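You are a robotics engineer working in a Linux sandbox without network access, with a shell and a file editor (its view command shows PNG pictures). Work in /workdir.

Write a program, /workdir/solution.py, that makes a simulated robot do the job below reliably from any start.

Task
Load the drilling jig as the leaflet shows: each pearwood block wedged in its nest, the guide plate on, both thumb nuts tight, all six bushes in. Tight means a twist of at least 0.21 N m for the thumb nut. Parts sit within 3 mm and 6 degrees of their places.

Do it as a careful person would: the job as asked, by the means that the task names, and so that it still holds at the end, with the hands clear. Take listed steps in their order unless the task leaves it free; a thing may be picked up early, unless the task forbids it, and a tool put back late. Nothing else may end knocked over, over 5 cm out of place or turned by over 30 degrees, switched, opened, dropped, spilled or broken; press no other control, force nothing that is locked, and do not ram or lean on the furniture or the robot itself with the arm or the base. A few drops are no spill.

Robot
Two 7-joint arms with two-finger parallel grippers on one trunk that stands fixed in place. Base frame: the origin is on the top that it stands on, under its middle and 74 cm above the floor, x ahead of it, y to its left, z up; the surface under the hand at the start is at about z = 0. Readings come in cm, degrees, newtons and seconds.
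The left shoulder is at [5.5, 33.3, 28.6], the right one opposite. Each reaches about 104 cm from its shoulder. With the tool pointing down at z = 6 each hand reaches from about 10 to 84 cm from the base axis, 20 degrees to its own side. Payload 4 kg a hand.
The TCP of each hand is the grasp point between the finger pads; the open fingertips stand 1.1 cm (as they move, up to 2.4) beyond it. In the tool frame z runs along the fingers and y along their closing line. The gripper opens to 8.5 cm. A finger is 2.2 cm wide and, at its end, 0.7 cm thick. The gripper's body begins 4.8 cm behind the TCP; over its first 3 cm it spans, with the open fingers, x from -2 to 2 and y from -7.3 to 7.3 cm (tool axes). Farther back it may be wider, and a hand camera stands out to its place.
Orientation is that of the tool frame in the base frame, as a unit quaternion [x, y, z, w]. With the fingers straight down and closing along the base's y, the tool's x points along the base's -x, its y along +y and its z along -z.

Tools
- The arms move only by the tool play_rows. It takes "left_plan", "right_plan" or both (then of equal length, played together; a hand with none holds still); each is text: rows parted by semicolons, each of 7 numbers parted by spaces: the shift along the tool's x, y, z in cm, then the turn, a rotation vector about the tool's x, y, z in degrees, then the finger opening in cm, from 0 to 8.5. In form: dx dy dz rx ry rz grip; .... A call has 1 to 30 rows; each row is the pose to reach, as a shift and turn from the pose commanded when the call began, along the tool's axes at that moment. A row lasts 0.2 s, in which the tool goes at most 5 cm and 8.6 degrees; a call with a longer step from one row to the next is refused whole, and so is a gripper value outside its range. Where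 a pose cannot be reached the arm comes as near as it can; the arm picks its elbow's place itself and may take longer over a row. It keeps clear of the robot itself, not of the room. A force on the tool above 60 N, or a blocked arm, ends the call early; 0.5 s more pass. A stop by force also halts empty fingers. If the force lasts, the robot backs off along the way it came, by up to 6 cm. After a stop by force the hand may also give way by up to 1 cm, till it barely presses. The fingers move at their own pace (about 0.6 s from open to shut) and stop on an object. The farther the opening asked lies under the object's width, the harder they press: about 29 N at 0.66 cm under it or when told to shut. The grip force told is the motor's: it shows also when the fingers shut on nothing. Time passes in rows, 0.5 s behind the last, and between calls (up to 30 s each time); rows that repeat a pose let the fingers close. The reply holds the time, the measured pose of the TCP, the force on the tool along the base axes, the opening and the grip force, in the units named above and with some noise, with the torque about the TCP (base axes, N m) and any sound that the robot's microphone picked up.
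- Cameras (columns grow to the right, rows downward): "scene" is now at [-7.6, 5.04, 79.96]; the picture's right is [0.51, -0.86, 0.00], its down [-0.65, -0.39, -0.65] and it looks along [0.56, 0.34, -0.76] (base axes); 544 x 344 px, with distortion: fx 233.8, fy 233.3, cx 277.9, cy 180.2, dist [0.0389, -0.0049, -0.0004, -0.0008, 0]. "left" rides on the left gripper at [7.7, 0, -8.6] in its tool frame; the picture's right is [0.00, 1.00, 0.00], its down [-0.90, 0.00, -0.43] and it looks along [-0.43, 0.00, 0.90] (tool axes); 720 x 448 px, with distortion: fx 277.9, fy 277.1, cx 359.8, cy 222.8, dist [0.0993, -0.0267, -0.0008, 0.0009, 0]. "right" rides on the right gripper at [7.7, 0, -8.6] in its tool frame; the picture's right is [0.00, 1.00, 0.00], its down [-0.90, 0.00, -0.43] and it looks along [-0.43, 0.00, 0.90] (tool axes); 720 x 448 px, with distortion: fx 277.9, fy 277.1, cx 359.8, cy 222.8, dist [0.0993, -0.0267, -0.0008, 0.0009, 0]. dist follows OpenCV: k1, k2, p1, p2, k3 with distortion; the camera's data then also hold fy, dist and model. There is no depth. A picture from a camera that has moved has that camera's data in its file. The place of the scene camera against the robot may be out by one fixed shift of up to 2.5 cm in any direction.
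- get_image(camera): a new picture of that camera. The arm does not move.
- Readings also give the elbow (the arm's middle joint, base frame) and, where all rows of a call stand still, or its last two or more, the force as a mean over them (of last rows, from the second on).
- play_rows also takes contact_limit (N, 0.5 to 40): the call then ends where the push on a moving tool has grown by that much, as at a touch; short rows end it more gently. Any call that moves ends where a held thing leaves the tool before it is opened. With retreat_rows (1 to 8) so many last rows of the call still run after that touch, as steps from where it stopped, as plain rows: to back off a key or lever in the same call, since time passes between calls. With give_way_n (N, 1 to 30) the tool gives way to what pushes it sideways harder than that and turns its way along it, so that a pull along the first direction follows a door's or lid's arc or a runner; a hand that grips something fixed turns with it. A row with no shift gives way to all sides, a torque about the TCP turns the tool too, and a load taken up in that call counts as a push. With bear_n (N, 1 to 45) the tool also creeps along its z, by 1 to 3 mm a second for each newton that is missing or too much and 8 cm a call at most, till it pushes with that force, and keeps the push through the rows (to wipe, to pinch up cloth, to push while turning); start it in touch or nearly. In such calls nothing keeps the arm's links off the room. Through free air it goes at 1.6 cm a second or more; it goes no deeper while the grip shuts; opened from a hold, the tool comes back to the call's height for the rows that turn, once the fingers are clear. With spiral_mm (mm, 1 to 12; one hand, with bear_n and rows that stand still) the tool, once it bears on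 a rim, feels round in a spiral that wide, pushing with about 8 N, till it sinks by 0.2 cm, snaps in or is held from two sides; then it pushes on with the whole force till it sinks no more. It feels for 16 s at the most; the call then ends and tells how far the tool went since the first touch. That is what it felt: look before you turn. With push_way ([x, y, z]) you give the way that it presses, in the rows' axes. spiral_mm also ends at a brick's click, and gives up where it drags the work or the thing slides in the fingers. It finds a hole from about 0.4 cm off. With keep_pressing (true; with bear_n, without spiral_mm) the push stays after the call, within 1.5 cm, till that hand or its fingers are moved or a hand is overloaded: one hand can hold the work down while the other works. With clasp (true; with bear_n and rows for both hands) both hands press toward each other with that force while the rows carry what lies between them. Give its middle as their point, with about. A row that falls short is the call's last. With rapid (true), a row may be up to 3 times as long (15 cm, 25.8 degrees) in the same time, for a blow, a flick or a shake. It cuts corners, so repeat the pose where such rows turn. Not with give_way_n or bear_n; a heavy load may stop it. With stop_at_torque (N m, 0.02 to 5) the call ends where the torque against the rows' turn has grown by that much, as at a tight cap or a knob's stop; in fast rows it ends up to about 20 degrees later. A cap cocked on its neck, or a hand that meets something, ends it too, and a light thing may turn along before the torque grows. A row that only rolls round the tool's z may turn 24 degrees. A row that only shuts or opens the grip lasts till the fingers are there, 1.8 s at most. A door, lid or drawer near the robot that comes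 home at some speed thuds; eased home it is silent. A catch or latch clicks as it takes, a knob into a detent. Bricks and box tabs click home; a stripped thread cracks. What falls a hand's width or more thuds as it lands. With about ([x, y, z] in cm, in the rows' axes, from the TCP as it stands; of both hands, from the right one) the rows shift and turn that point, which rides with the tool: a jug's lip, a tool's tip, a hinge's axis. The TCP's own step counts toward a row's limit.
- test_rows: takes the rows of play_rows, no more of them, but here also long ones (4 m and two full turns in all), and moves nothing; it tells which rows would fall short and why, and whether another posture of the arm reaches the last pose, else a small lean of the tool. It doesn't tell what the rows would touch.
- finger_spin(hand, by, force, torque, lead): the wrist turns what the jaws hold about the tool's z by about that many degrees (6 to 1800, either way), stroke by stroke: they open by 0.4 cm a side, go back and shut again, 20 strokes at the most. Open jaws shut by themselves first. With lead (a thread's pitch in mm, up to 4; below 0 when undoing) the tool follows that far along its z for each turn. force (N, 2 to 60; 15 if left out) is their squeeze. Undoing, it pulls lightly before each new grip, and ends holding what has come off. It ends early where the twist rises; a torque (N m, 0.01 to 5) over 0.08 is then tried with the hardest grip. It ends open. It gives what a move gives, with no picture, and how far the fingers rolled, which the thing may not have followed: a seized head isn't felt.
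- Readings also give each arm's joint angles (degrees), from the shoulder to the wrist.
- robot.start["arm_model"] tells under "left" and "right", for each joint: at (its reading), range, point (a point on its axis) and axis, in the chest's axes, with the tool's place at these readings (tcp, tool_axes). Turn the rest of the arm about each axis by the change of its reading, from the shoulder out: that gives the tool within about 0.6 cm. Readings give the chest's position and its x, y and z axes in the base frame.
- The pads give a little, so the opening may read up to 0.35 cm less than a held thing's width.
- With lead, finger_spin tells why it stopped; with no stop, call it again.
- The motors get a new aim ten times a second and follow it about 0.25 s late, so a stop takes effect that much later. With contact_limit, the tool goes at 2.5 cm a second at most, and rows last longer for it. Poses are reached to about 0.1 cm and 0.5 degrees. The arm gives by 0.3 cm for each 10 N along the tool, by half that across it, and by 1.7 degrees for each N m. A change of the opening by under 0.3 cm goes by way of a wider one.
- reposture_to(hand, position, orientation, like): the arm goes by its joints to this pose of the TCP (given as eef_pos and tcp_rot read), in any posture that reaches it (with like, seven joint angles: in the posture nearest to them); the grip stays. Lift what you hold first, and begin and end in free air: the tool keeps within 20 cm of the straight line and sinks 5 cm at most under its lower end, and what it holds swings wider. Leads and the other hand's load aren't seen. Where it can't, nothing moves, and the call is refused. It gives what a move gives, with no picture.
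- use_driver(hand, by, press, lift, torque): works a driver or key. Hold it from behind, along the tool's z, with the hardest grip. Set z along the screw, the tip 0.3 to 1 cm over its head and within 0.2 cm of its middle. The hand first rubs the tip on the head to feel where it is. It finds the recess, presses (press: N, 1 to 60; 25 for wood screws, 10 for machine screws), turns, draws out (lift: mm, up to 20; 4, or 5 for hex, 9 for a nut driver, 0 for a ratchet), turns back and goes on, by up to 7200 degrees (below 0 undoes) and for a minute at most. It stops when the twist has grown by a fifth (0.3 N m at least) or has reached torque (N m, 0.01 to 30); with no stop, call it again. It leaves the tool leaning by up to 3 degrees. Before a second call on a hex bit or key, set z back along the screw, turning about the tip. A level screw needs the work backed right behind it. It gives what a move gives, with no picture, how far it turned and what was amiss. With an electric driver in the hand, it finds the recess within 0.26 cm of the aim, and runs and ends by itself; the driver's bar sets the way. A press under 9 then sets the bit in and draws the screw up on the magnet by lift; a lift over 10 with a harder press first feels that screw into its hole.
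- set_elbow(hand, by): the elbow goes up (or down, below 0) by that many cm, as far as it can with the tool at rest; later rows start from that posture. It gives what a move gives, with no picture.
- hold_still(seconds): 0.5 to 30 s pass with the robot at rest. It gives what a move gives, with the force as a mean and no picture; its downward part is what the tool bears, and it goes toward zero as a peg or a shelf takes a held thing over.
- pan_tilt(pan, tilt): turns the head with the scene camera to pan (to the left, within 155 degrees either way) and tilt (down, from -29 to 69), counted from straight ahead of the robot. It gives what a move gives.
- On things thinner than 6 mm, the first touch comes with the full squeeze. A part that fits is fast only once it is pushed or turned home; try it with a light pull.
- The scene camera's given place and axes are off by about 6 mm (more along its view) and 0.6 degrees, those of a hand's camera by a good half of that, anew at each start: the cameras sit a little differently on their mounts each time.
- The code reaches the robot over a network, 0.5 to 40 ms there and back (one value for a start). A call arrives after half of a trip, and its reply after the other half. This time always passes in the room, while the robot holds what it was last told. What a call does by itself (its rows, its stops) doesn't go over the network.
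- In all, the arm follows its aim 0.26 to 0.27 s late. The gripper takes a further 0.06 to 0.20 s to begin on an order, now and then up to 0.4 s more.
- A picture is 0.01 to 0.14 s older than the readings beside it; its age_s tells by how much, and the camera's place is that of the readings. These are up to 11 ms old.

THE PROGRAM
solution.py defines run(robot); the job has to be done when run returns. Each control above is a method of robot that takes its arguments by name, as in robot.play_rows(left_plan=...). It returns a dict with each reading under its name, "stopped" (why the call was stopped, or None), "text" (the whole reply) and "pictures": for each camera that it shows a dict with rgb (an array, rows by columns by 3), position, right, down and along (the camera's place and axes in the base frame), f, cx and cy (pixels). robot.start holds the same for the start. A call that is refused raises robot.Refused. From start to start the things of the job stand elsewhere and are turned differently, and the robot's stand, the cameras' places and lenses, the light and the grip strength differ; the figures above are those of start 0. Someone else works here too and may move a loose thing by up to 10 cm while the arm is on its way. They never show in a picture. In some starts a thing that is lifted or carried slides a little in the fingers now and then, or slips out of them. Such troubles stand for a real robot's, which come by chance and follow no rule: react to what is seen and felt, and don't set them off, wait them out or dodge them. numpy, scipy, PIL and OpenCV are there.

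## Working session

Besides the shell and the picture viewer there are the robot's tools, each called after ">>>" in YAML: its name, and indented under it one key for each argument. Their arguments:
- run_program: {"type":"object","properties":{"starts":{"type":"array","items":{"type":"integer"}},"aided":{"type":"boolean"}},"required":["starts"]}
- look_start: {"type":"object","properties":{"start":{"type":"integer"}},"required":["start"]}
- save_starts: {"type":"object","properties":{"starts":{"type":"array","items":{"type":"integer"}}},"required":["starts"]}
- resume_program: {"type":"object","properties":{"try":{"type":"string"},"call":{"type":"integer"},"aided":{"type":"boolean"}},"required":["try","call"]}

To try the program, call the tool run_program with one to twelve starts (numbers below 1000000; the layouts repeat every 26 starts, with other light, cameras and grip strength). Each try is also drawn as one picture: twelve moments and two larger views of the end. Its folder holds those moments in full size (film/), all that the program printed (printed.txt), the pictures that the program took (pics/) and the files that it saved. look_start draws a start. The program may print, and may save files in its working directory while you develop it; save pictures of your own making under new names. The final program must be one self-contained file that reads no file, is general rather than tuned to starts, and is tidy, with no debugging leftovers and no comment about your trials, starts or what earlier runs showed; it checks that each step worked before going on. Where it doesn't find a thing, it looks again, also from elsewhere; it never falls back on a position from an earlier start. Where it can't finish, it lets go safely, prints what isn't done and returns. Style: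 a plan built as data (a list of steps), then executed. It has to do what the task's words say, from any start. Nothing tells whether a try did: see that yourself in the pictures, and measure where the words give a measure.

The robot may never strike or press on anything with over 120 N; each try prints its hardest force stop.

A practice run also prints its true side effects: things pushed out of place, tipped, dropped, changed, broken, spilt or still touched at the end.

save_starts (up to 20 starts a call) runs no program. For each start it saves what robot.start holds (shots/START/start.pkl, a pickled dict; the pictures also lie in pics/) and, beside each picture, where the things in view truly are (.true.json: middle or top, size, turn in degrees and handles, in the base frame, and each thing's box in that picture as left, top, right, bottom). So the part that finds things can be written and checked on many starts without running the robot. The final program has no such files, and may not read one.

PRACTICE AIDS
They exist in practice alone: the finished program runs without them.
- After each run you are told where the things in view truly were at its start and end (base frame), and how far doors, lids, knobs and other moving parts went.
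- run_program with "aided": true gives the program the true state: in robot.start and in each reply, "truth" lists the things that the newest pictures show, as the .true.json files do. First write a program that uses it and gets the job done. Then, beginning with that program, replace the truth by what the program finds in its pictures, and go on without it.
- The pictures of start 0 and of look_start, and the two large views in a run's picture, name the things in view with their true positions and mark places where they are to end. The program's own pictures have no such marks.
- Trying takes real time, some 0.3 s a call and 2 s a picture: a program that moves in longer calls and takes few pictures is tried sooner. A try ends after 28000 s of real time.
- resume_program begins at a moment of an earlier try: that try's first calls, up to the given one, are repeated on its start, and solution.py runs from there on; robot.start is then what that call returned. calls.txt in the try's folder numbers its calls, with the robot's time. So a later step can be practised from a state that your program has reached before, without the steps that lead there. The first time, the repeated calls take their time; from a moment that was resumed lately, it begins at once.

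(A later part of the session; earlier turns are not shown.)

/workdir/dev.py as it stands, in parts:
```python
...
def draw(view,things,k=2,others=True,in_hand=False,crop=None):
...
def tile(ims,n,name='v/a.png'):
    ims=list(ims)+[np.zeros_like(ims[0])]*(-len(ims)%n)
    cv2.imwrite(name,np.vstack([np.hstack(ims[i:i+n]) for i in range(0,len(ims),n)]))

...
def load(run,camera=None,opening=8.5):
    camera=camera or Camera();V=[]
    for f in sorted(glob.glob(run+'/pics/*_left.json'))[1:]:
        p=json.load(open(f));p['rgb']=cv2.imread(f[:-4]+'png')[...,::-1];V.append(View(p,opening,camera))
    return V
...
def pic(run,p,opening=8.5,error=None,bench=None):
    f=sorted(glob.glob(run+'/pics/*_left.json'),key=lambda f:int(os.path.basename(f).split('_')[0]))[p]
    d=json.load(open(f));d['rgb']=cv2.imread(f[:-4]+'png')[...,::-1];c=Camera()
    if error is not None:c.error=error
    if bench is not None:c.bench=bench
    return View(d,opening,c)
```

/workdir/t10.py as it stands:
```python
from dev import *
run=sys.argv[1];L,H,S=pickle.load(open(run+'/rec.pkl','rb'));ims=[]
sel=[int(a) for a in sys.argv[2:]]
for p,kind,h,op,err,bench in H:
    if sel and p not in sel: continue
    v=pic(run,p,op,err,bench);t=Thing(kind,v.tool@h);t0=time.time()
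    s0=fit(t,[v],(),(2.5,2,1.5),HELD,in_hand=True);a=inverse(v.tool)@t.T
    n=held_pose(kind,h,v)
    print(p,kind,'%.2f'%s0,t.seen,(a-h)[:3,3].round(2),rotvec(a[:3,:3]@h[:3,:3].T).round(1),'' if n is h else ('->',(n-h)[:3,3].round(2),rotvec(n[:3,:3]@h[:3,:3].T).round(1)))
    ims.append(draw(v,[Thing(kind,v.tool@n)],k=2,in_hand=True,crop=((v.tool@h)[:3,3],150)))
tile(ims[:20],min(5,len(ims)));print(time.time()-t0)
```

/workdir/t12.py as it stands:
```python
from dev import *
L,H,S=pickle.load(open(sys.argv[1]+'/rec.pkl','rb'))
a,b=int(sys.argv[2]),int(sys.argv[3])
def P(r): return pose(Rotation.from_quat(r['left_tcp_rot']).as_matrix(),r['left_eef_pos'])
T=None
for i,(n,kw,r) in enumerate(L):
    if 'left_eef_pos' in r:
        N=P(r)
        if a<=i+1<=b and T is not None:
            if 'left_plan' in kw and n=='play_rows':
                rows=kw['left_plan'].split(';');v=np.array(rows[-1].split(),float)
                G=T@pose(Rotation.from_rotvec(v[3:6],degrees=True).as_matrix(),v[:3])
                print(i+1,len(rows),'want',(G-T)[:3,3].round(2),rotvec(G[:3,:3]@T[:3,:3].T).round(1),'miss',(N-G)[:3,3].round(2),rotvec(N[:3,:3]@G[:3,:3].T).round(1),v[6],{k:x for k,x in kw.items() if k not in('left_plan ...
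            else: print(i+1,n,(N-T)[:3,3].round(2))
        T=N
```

```bash
cd /workdir; python3 t12.py runs/012_start2 135 146; cat > t13.py <<'E'
from dev import *
L,H,S=pickle.load(open(sys.argv[1]+'/rec.pkl','rb'))
a,b=int(sys.argv[2]),int(sys.argv[3])
for i,(n,kw,r) in enumerate(L):
    if a<=i+1<=b:
        if n=='test_rows': print(i+1,r['text'][:420])
        elif 'left_eef_pos' in r: print(i+1,n,r['left_eef_pos'],r['left_joint angles'],r['left_elbow'],(r['stopped'] or '')[:60])
E
python3 t13.py runs/012_start1 568 596; python3 t13.py runs/012_start1 530 546 | cut -c1-140
```

```text
135 2 want [-0.42  0.11 -0.98] [0. 0. 0.] miss [-0.02  0.    0.  ] [0. 0. 0.] 0.0  [-0.4, 0.6, -0.7] 
136 1 want [-0.05 -0.07 -0.02] [0. 0. 0.] miss [0.06 0.08 0.04] [0. 0. 0.] 0.0  [0.2, -1.0, -0.6] 
137 1 want [-0.06 -0.08 -0.04] [0. 0. 0.] miss [-0.04 -0.05  0.03] [0. 0. 0.] 0.0  [1.0, 1.2, -0.2] 
138 1 want [ 0.04  0.05 -0.03] [0. 0. 0.] miss [-0.   -0.   -0.03] [0. 0. 0.] 0.0  [0.3, -0.4, -0.2] 
139 8 want [ 0.    0.   -1.87] [-0.  -0.1 -0. ] miss [0.06 0.01 0.33] [0.  0.1 0. ] 0.0 {'contact_limit': 3} [0.1, -0.6, -0.2] stopped in row 8 (left hand): the force 
140 4 want [0. 0. 0.] [0. 0. 0.] miss [0.01 0.   0.  ] [0. 0. 0.] 0.0 {'bear_n': 5} [-0.5, -0.2, 4.7] 
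141 1 want [-0.    0.    0.09] [0. 0. 0.] miss [-0.05 -0.01 -0.08] [0.1 0.  0.1] 0.0  [1.1, 1.2, 0.6] 
142 8 want [ 0.75 -0.   -0.  ] [0. 0. 0.] miss [-0.72  0.01  0.  ] [-0.1 -0.1 -0.1] 0.0 {'contact_limit': 5} [0.2, -0.1, 0.5] stopped in row 3 (left hand): the force 
143 1 want [0. 0. 0.] [0. 0. 0.] miss [-0.01  0.   -0.01] [-0.4 -0.5  0.1] 4.94  [-0.3, 0.0, 0.1] 
144 4 want [-0.  0.  2.] [0. 0. 0.] miss [-0.03 -0.04 -0.  ] [0.1 0.  0. ] 4.94  [0.2, 0.7, 0.2] 
145 1 want [-0.   -0.    0.66] [0. 0. 0.] miss [ 0.01 -0.03  0.03] [-0.1 -0.  -0. ] 4.94  [1.0, -0.4, 1.1] 
568 play_rows [33.72, 31.99, 12.36] [-13.4, 15.4, -18.1, 131.2, 8.1, 34.8, -10.8] [16.58, 35.99, 69.41] 
569 play_rows [33.74, 31.98, 12.33] [-13.3, 15.1, -18.0, 131.8, 8.3, 33.8, -10.9] [16.31, 35.93, 69.15] 
571 play_rows [33.72, 31.95, 11.19] [-12.4, 16.8, -17.2, 132.8, 9.5, 31.2, -12.1] [17.65, 36.16, 68.68] 
572 play_rows [33.8, 32.07, 11.21] [-12.6, 16.9, -17.2, 132.6, 9.5, 31.2, -11.9] [17.86, 36.4, 68.63] 
573 play_rows [33.78, 32.07, 11.2] [-12.6, 16.9, -17.2, 132.7, 9.5, 31.2, -11.9] [17.86, 36.4, 68.63] 
574 play_rows [33.72, 31.99, 11.17] [-12.4, 16.9, -17.2, 132.8, 9.5, 31.1, -12.1] [17.5, 36.19, 68.89] 
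575 play_rows [33.79, 32.01, 10.54] [-11.8, 18.0, -16.6, 133.1, 10.2, 29.9, -12.9] [18.35, 36.39, 68.92] stopped in row 5 (left hand): the force on the tool changed 
576 play_rows [33.79, 32.01, 10.53] [-11.9, 18.1, -16.6, 133.0, 10.0, 30.0, -12.4] [18.46, 36.32, 68.77] stopped in row 4 (left hand): it sank and bears again, or is
577 finger_spin [33.77, 31.97, 10.31] [-47.8, 38.4, -71.5, 131.8, 52.0, 48.3, 120.5] [22.65, 52.59, 62.16] 
578 play_rows [33.61, 32.0, 9.79] [-47.1, 38.8, -70.4, 132.3, 53.2, 47.5, 119.7] [22.88, 52.47, 61.89] 
579 play_rows [33.84, 32.01, 9.74] [-46.9, 39.0, -70.2, 132.0, 53.3, 47.6, 119.7] [23.48, 52.65, 61.87] 
580 play_rows [33.74, 32.09, 9.74] [-47.2, 38.9, -70.3, 132.2, 53.3, 47.5, 119.8] [22.92, 53.0, 61.72] 
581 play_rows [33.82, 32.01, 9.83] [-47.1, 38.9, -70.4, 132.0, 53.1, 47.7, 119.9] [22.86, 52.6, 61.56] 
582 play_rows [33.66, 32.05, 9.74] [-47.1, 38.9, -70.3, 132.3, 53.3, 47.4, 119.6] [23.14, 52.59, 61.62] 
583 finger_spin [33.83, 31.97, 9.53] [-44.2, 36.9, -66.0, 131.6, 50.7, 45.6, 122.9] [23.32, 51.02, 62.51] 
584 play_rows [33.78, 32.01, 9.74] [-44.7, 36.6, -66.5, 131.6, 50.3, 45.8, 123.2] [22.94, 51.07, 62.8] 
585 finger_spin [33.78, 31.98, 9.52] [-44.0, 37.4, -66.6, 131.6, 51.5, 46.4, 121.6] [23.3, 51.18, 62.22] 
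586 play_rows [33.68, 31.99, 9.78] [-44.6, 37.1, -67.2, 131.6, 50.9, 46.7, 122.1] [22.93, 51.18, 62.38] 
587 play_rows [33.87, 32.03, 9.78] [-44.5, 37.3, -67.2, 131.3, 50.9, 46.9, 122.3] [23.07, 51.48, 62.27] 
588 play_rows [33.73, 32.05, 9.77] [-44.6, 37.1, -67.2, 131.5, 50.9, 46.8, 122.2] [22.91, 51.06, 62.39] 
589 finger_spin [33.74, 32.0, 9.78] [-46.5, 40.7, -71.7, 131.2, 53.6, 50.5, 136.9] [23.76, 53.03, 60.86] the twist at the wrist rose to the torque asked for
590 finger_spin [33.72, 32.01, 9.77] [-46.6, 41.0, -72.0, 131.1, 53.7, 50.9, 138.1] [24.02, 53.19, 60.77] the twist at the wrist rose to the torque asked for
591 play_rows [33.68, 32.01, 12.46] [-50.5, 38.6, -77.3, 129.1, 48.4, 54.7, 142.4] [21.86, 53.52, 61.94] 
592 left hand would fall short: row 13, 14, 15 (row 13: joint 6, 7 at its end (1 is at the shoulder); short by 0.1 cm and 3.0 degrees; another posture of the arm reaches the last pose)
593 left hand would fall short: row 9, 10, 11, 12, 13, 14, 15, 16, 17, 18, 19 (row 9: joint 6, 7 at its end (1 is at the shoulder); short by 0.1 cm and 7.0 degrees; another posture of the arm reaches the last pose)
594 play_rows [41.09, 51.03, 14.6] [-64.9, 88.6, -121.7, 114.0, 80.4, 117.5, 175.6] [22.71, 71.58, 30.11] 
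595 play_rows [40.87, 51.11, 14.61] [-65.0, 88.5, -121.6, 114.4, 80.3, 117.5, 175.5] [22.56, 71.73, 30.3] 
596 play_rows [40.8, 51.16, 14.63] [-65.2, 88.5, -121.6, 114.4, 80.2, 117.5, 175.6] [22.53, 72.25, 30.24] 
530 play_rows [33.83, 60.02, 11.24] [-89.7, 57.0, -80.8, 112.1, 61.1, 70.9, -59.7] [5.32, 67.86, 51.97] 
531 play_rows [33.88, 60.05, 10.83] [-89.5, 57.3, -80.2, 112.2, 61.5, 70.5, -59.9] [5.26, 68.08, 51.81] stopped in row 4 (left hand): the fo
532 play_rows [33.69, 59.89, 10.49] [-89.8, 56.8, -79.4, 113.2, 61.7, 68.8, -60.2] [5.03, 67.61, 52.22] stopped in row 4 (left hand): it san
533 finger_spin [33.73, 59.94, 10.03] [-85.3, 46.2, -64.7, 113.4, 52.1, 56.1, 129.2] [7.64, 62.9, 58.17] 
534 play_rows [33.76, 59.98, 9.8] [-85.0, 46.5, -64.4, 113.5, 52.4, 55.9, 129.0] [7.76, 63.05, 57.97] 
535 finger_spin [33.74, 60.0, 9.46] [-77.8, 38.1, -48.0, 113.8, 38.7, 45.4, 142.6] [10.6, 57.87, 62.17] 
536 play_rows [33.75, 60.0, 9.76] [-78.1, 37.8, -48.3, 113.6, 38.3, 45.9, 142.9] [10.36, 57.87, 62.03] 
537 finger_spin [33.74, 59.98, 9.5] [-74.8, 36.6, -43.5, 113.1, 34.6, 44.9, 147.0] [11.7, 56.87, 62.75] 
538 play_rows [33.75, 59.97, 9.85] [-75.0, 36.3, -43.8, 113.0, 34.2, 45.3, 147.2] [11.84, 56.93, 62.73] 
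539 play_rows [33.71, 60.03, 9.66] [-75.0, 36.5, -43.7, 113.0, 34.4, 45.2, 147.2] [11.68, 56.78, 62.69] 
540 play_rows [33.83, 60.05, 9.76] [-74.9, 36.5, -43.7, 112.7, 34.3, 45.4, 147.2] [11.68, 56.78, 62.69] 
541 play_rows [33.76, 59.99, 9.76] [-75.0, 36.4, -43.7, 112.9, 34.3, 45.3, 147.2] [11.4, 56.69, 62.71] 
542 finger_spin [33.75, 60.0, 9.76] [-77.4, 38.3, -48.4, 112.8, 38.6, 47.5, 161.4] [10.98, 58.37, 61.92] the twist at the wrist rose to the 
543 finger_spin [33.78, 60.01, 9.72] [-70.7, 34.2, -37.2, 113.1, 29.3, 43.1, 128.4] [12.89, 55.13, 63.64] the twist at the wrist rose to the
544 play_rows [33.72, 59.96, 12.36] [-72.6, 31.4, -39.7, 111.6, 26.5, 47.1, 130.7] [11.68, 53.88, 64.8] 
545 every row is in reach
546 play_rows [33.82, 60.02, 14.8] [-57.3, 23.7, -17.1, 110.7, 9.1, 46.9, 61.1] [14.38, 47.72, 67.23] 
```

```bash
cd /workdir; sed -n '/== wedge 3/,$p' runs/012_start0/log.txt | cut -c1-210 | grep -v "load \[0.0, 0.0, 0.0\]" | head -70
```

```text
c334 p67 t471 r625 == wedge 3
c343 p69 t481 r639 inspect wedge 2 [26.06, 71.67, 1.39] 0.53 err [0.16, 0.07, 0.19] tilt 60/61
c345 p69 t481 r641 grip wedge lean 50>10 w 2.4 3.6 held [0.9, -0.0, 2.37] to [30.4, 52.8, 5.1]
c354 p70 t495 r652 picked 2.39
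c358 p71 t503 r662 load [-0.04, 0.0, 0.32] [0.0, 0.0, 0.0] err [-0.0, -0.01, -0.3] tilt 0/0
c358 p71 t503 r662 lower to [29.16, 52.83, 7.59]
c361 p71 t506 r666   touch [29.24, 52.87, 9.96]
c362 p71 t523 r689   press 6 {'spiral_mm': 3} [29.53, 52.84, 9.95] [-0.1, 1.3, 5.1]  []
c362 p71 t523 r689   ! lower it stands 2.4 cm too high
c362 p71 t523 r689 put aside
c380 p75 t546 r719 inspect wedge 2 [46.08, 33.98, 2.0] 0.5 err [0.08, -0.02, -0.0] tilt 0/0
c382 p75 t546 r720 grip wedge lean 0>0 w 1.0 2.2 held [0.0, 0.0, 3.42] to [30.4, 52.8, 5.1]
c391 p76 t556 r731 picked 1.02
c395 p77 t561 r739 lower to [30.44, 52.81, 8.49]
c398 p77 t566 r746   touch [30.36, 52.74, 8.51]
c399 p77 t568 r748   press 22 {} [30.41, 52.78, 8.48] [-4.5, -2.5, 21.1]  []
c404 p77 t572 r752   pull [(0.0, 3.2), (0.01, 1.5), (0.13, -0.6), (0.24, -0.1)]
c404 p77 t572 r752   touch [30.42, 52.76, 8.73]
c405 p77 t573 r754   press 22 {} [30.41, 52.78, 8.49] [-1.6, -2.1, 20.1]  []
c415 p79 t584 r767 sits True 0.66 168 [-0.02, -0.04, -0.01] err [0.12, -0.02, -0.01] tilt 1/0
c415 p79 t584 r767 == wedge 4
c424 p81 t594 r780 inspect wedge 2 [26.05, 66.13, 1.3] 0.6 err [0.15, 0.03, 0.1] tilt 62/61
c426 p81 t594 r783 grip wedge lean 22>40 w 2.4 3.6 held [-0.3, -0.0, 1.55] to [13.5, 74.0, 2.0]
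c434 p82 t609 r798 picked 2.39
c438 p83 t617 r811 load [-0.08, 0.0, -0.08] [-0.0, 8.0, 0.0] err [0.13, -0.04, 0.21] tilt 8/1
c461 p88 t645 r845 inspect wedge 5 [13.46, 75.65, 0.62] 0.54 err [0.16, 0.05, 0.12] tilt 91/90
c463 p88 t645 r846 grip wedge lean 41>50 w 2.4 3.6 held [0.3, 0.0, 2.42] to [13.0, 74.5, 2.0]
c473 p89 t660 r859 picked 2.39
c488 p92 t682 r888 inspect wedge 2 [13.02, 74.51, 2.0] 0.56 err [0.12, 0.01, -0.0] tilt 0/0
c490 p92 t682 r901 grip wedge lean 0>0 w 2.4 3.6 held [0.9, -0.0, 3.22] to [30.4, 47.5, 3.2]
c497 p93 t698 r911 picked 2.38
c501 p94 t705 r922 lower to [29.53, 47.53, 6.39]
c506 p94 t713 r931   touch [29.53, 47.54, 7.47]
c507 p94 t731 r955   press 6 {'spiral_mm': 3} [29.22, 47.64, 6.28] [5.4, -3.5, 4.3]  []
c507 p94 t731 r955   touch [29.22, 47.64, 6.28]
c508 p94 t732 r958   press 22 {} [29.15, 47.68, 6.16] [2.3, -3.3, 21.6]  []
c513 p94 t736 r964   pull [(0.01, 1.7), (0.03, -1.2), (0.13, -1.5), (0.25, -0.6)]
c513 p94 t736 r964   touch [29.12, 47.72, 6.43]
c514 p94 t738 r966   press 22 {} [29.11, 47.71, 6.17] [3.0, -3.6, 22.1]  []
c527 p96 t752 r985 sits True 0.49 145 [-0.03, 0.05, 0.05] err [0.21, -0.02, 0.05] tilt 1/6
c527 p96 t752 r985 == guide plate
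c537 p99 t762 r1001   unreachable [22.2, 64.0, 9.7] [62.0, 35.0, 10.0, 0.0, 0.0, 97.0] left hand would fall short: row 24 (row 24: joint 6, 7 at its end (1 is at the shoulder); short by 0.1 cm and 4.0 degrees; 
c537 p99 t762 r1001 inspect plate 3 [22.21, 56.0, 1.74] 0.79 err [0.11, -0.0, 0.04] tilt 2/0
c539 p99 t762 r1002 grip plate lean 2>0 w 3.8 5.0 held [0.0, 0.0, 1.74] to [33.9, 56.0, 6.5]
c547 p100 t774 r1016 picked 3.83
c551 p101 t778 r1023 lower to [33.89, 56.02, 8.32]
c557 p101 t785 r1033   touch [33.94, 55.97, 8.34]
c558 p101 t786 r1035   press 10 {} [33.97, 55.98, 8.27] [-1.5, -1.0, 7.6]  []
c574 p105 t805 r1057 sits True 0.76 1022 [0.05, -0.01, 0.03] err [0.15, 0.02, 0.08] tilt 1/0
c574 p105 t805 r1057 == thumb nut 1
c581 p107 t815 r1070 inspect nut 2 [26.33, 29.03, 2.55] 0.52 err [0.13, 0.03, -0.05] tilt 0/0
c583 p107 t815 r1071 grip nut lean 10>10 w 2.8 4.0 held [0.0, 0.0, 1.97] to [47.0, 25.0, 0.8]
c592 p108 t826 r1084 picked 2.57
c596 p109 t831 r1094 load [-0.05, 0.0, -0.19] [0.0, 0.0, 0.0] err [0.22, 0.05, 0.19] tilt 0/1
c608 p111 t845 r1111 inspect nut 2 [46.87, 24.96, 0.75] 0.51 err [0.07, 0.06, -0.05] tilt 0/0
c610 p111 t845 r1112 grip nut lean 0>0 w 2.8 4.0 held [0.0, 0.0, 1.98] to [33.9, 70.0, 7.8]
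c618 p112 t855 r1123 picked 2.74
c624 p113 t864 r1138   touch [33.87, 69.98, 10.48]
c625 p113 t881 r1167   press 6 {'spiral_mm': 3} [33.99, 70.19, 10.37] [-5.7, -7.0, 7.4]  []
c626 p113 t931 r1229   spin False [33.93, 70.06, 10.08] 720.0 []
c632 p113 t994 r1287   spin False [33.88, 69.99, 9.53] 720.0 []
c634 p113 t1054 r1364   spin False [33.92, 70.07, 9.52] 720.0 []
c638 p113 t1068 r1380   spin True [33.87, 69.98, 9.81] 1.0 ['stopped: the twist at the wrist rose to the torque asked for']
c639 p113 t1079 r1390   spin True [33.89, 70.0, 9.79] 1.0 ['stopped: the twist at the wrist rose to the torque asked for']
c641 p113 t1080 r1392   unreachable [33.9, 70.0, 14.8] [53.0, 46.0, 15.0, 0.0, 0.0, 70.0] left hand would fall short: row 10, 11, 12, 13, 14, 15, 16, 17 (row 10: joint 6, 7 at its end (1 is at the shoulder); sh
c642 p113 t1080 r1393   unreachable [33.9, 70.0, 14.8] [53.0, 46.0, 15.0, 0.0, 0.0, -70.0] left hand would fall short: row 7, 8, 9, 10, 11, 12, 13, 14, 15, 16, 17, 18 (row 7: joint 6, 7 at its end (1 is at the 
c647 p114 t1087 r1401   unreachable [27.1, 34.2, 9.0] [3.0, 25.0, 9.0, -0.0, 8.0, -63.0] left hand would fall short: row 2, 3, 4, 5, 6, 7, 8, 9, 10, 11, 12, 13, 14, 15, 16, 17, 18, 19, 20, 21, 22 (row 2: joint 
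c647 p114 t1087 r1401 inspect nut 1 [26.17, 34.14, 2.55] 0.5 err [0.17, -0.06, -0.05] tilt 0/0
c648 p114 t1087 r1402   unreachable [26.5, 34.1, 4.5] [3.0, 26.0, 4.0, 0.0, 10.0, -3.0] left hand would fall short: row 2, 3, 4, 5, 6, 7, 8, 9, 10, 11, 12, 13, 14 (row 2: joint 6, 7 at its end (1 is at the shou
c649 p114 t1087 r1403   unreachable [26.5, 34.2, 4.5] [6.0, 26.0, 4.0, -2.0, 10.0, 9.0] left hand would fall short: row 2, 3, 4, 5, 6, 7, 8, 9, 10, 11, 12 (row 2: joint 6, 7 at its end (1 is at the shoulder); s
```

```bash
cd /workdir; for s in 0 1 2 8; do python3 t10.py runs/012_start$s | awk '$3<0.55 || /->/' | cut -c1-150; done;  python3 t10.py runs/012_start0 71 83 90 94 109 >/dev/null; python3 - <<'E'
from dev import *
for s in (0,1,2,8):
    L,H,S=pickle.load(open(f'runs/012_start{s}/rec.pkl','rb'))
    j=np.array([r['left_joint angles']+[r['left_elbow'][2]] for n,k,r in L if n=='get_image'])
    print(s,' '.join('%d/%d'%(a,b) for a,b in j[::3,[2,7]]))
E
```

```text
41 block 0.73 59 [-0.06  0.01  0.14] [0.  0.4 0.1] ('->', array([-0.06,  0.  ,  0.14]), array([0., 0., 0.]))
53 block 0.71 89 [-0.03  0.   -0.15] [-0.2  0.3 -0.1] ('->', array([-0.03,  0.  , -0.15]), array([0., 0., 0.]))
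71 wedge 0.54 84 [ 0.01 -0.01  0.05] [ 0.1  0.2 -0.1] ('->', array([-0.04,  0.  ,  0.32]), array([0., 0., 0.]))
83 wedge 0.50 70 [-0.05 -0.01 -0.05] [-0.1  0.   0. ] ('->', array([-0.08,  0.  , -0.08]), array([-0.,  8.,  0.]))
90 wedge 0.46 84 [-0.   -0.    0.02] [ 0.1  0.4 -0.1] 
109 nut 0.53 68 [-0.05  0.   -0.19] [ 0.   0.3 -0. ] ('->', array([-0.05,  0.  , -0.19]), array([0., 0., 0.]))
118 nut 0.17 88 [-0.   -0.   -0.02] [-0.  0. -0.] ('->', array([ 0.04,  0.  , -0.31]), array([-0. ,  7.7,  0. ]))
0.21608519554138184
71 wedge 0.55 93 [-0.   -0.    0.04] [ 0.4  0.1 -0.1] ('->', array([-0.  ,  0.  ,  0.71]), array([0., 0., 0.]))
77 wedge 0.60 64 [-0.17  0.01  0.14] [0.3 0.2 0.1] ('->', array([-0.2 ,  0.  ,  0.17]), array([0., 0., 0.]))
0.1937861442565918
66 wedge 0.36 103 [-0.   -0.02  0.01] [ 0.4 -0.  -0.5] 
67 wedge 0.53 101 [-0.    0.    0.01] [ 0.2  0.  -0.2] 
71 wedge 0.49 100 [-0.01 -0.   -0.09] [ 0.1  0.1 -0.2] 
72 wedge 0.50 99 [-0.01 -0.   -0.1 ] [ 0.   0.1 -0.2] 
73 wedge 0.51 97 [-0.01 -0.   -0.1 ] [-0.3  0.2  0. ] 
77 wedge 0.52 106 [ 0.   -0.01  0.08] [ 0.5 -0.  -0.5] 
78 wedge 0.49 99 [-0.    0.01  0.08] [ 0.1 -0.  -0.3] 
79 wedge 0.54 99 [-0.01  0.    0.08] [ 0.1 -0.1 -0.1] 
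83 wedge 0.51 99 [-0.    0.01  0.04] [-0.1  0.1 -0. ] 
89 wedge 0.54 101 [-0.   -0.    0.07] [ 0.3  0.  -0.4] 
90 wedge 0.49 103 [ 0.   -0.02  0.06] [ 0.4 -0.  -0.6] 
91 wedge 0.50 99 [-0.01  0.    0.05] [ 0.1 -0.  -0.2] 
95 wedge 0.52 98 [0.   0.01 0.07] [-0.5  0.   0.2] 
96 wedge 0.51 96 [-0.    0.01  0.09] [-0.6 -0.   0.2] 
97 wedge 0.54 98 [-0.   -0.    0.08] [-0.4  0.   0.2] 
101 wedge 0.51 98 [0.   0.   0.02] [-0.   0.   0.1] 
102 wedge 0.48 95 [-0.    0.01  0.02] [-0.5 -0.   0.2] 
103 wedge 0.49 96 [-0.01  0.    0.02] [-0.2  0.   0.1] 
107 wedge 0.54 103 [-0.   -0.02 -0.15] [ 0.  -0.1 -0.2] ('->', array([-0.  ,  0.  , -0.15]), array([0., 0., 0.]))
113 wedge 0.54 100 [-0.    0.01  0.07] [ 0.2  0.  -0.3] 
114 wedge 0.54 99 [-0.   -0.    0.06] [ 0.2 -0.  -0.3] 
115 wedge 0.53 100 [-0.01  0.    0.05] [ 0.  -0.2 -0.1] 
121 wedge 0.53 103 [-0.01 -0.01  0.05] [ 0.2 -0.1 -0.1] 
0.16126346588134766
0.14176034927368164Traceback (most recent call last):
  File "<stdin>", line 4, in <module>
KeyError: 'left_joint angles'
```

View /workdir/v/a.png

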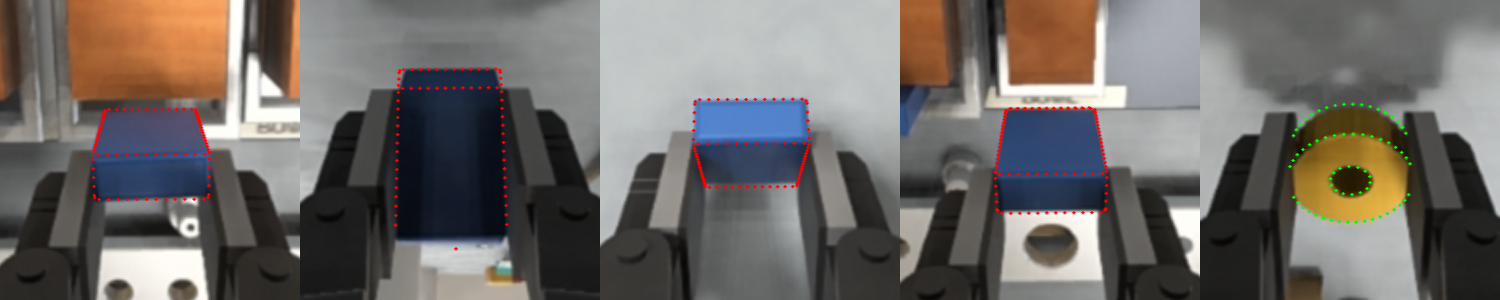

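```bash
cd /workdir; grep -H -B1 -A4 " load " runs/012_start1/log.txt | grep -v "load \[0.0, 0.0, 0.0\]" | grep -A5 " load " | cut -c17-190 | head -24; grep -H " load " runs/012_start[028]/log.txt | grep -v "load \[0.0, 0.0, 0.0\]" | cut -c10-150; python3 - <<'E'
from dev import *
for s in (0,1,2,8):
    L,H,S=pickle.load(open(f'runs/012_start{s}/rec.pkl','rb'))
    j=np.array([r['left_joint angles']+[r['left_elbow'][2]] for n,k,r in L if 'left_elbow' in r])
    print(s,' '.join('%d/%d'%(a,b) for a,b in j[::20,[2,7]]))
E
```

```text
log.txt:c355 p71 t447 r584 load [-0.0, 0.0, 0.71] [0.0, 0.0, 0.0] err [0.1, 0.06, -0.66] tilt 0/1
log.txt-c355 p71 t447 r584 lower to [30.44, 42.89, 9.28]
log.txt-c358 p71 t452 r589   touch [30.4, 42.93, 9.01]
log.txt-c359 p71 t454 r591   press 22 {} [30.45, 42.93, 8.59] [-1.7, -0.8, 23.0]  []
log.txt-c364 p71 t458 r597   pull [(0.01, 0.5), (0.14, 0.2), (0.29, -1.5), (0.39, -0.8)]


log.txt:c398 p77 t504 r654 load [-0.2, 0.0, 0.17] [0.0, 0.0, 0.0] err [0.21, 0.1, -0.16] tilt 0/0
log.txt-c410 p79 t520 r671 inspect wedge 2 [26.48, 69.48, 2.0] 0.54 err [0.18, 0.08, -0.0] tilt 0/0
log.txt-c412 p79 t520 r682 grip wedge lean 0>0 w 2.4 3.6 held [0.9, -0.0, 3.22] to [30.4, 37.6, 3.2]
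log.txt-c424 p80 t537 r695 picked 2.41
log.txt-c428 p81 t544 r703 lower to [29.56, 37.56, 6.46]
log.txt-c431 p81 t547 r707   touch [29.54, 37.61, 10.9]
start0/log.txt:c134 p41 t210 r290 load [-0.06, 0.0, 0.14] [0.0, 0.0, 0.0] err [0.09, 0.01, -0.12] tilt 0/0
start0/log.txt:c211 p53 t300 r403 load [-0.03, 0.0, -0.15] [0.0, 0.0, 0.0] err [0.09, 0.01, 0.12] tilt 90/90
start0/log.txt:c358 p71 t503 r662 load [-0.04, 0.0, 0.32] [0.0, 0.0, 0.0] err [-0.0, -0.01, -0.3] tilt 0/0
start0/log.txt:c438 p83 t617 r811 load [-0.08, 0.0, -0.08] [-0.0, 8.0, 0.0] err [0.13, -0.04, 0.21] tilt 8/1
start0/log.txt:c596 p109 t831 r1094 load [-0.05, 0.0, -0.19] [0.0, 0.0, 0.0] err [0.22, 0.05, 0.19] tilt 0/1
start0/log.txt:c726 p118 t1118 r1469 load [0.04, 0.0, -0.31] [-0.0, 7.7, 0.0] err [0.13, -0.05, -0.1] tilt 8/3
start2/log.txt:c540 p107 t813 r1057 load [-0.0, 0.0, -0.15] [0.0, 0.0, 0.0] err [-0.09, -0.11, 0.23] tilt 0/0
0 44/65 -37/68 -28/53 0/52 -36/63 -29/65 -33/58 -7/68 -35/64 -51/61 -8/67 -37/66 -29/67 6/64 -9/65 9/44 56/43 -20/67 -27/65 5/66 -13/58 1/62 -105/37
1 6/70 -75/62 -64/51 -64/60 -59/61 -38/56 -73/61 -47/64 -49/54 -46/62 -55/53 -48/47 -32/67 -44/51 -45/58 -59/62 -51/60 -68/60 -64/58 -15/64 -66/62
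2 6/70 -75/62 -75/46 -61/61 -65/59 -57/61 -57/64 -26/57 -57/63 -45/61 -16/63 -28/68 -27/68 -28/63 -17/63 -15/62 -12/69 -9/68 -7/69 -30/62 -8/61 -5/65
8 67/67 -10/68 1/67 46/65 10/66 36/47 54/62 2/67 -23/66 -20/68 -25/62 -23/65 -7/61 0/69 -2/69 -14/61 -12/67 0/65 2/65 -9/65 -48/62 -19/68 -123/29
```

```bash
cd /workdir; python3 - <<'E'
from dev import *
ims=[]
run='runs/012_start0'
for p in (95,96,97,98):
    v=pic(run,p);ims.append(draw(v,[],k=3,crop=((30.4,47.5,3.5),200)))
run='runs/012_start2'
for p in (42,43,60,65):
    v=pic(run,p);ims.append(draw(v,[],k=2,crop=((32,49.2,4.5),200)))
tile(ims,4)
E
```

```text
(no output)
```

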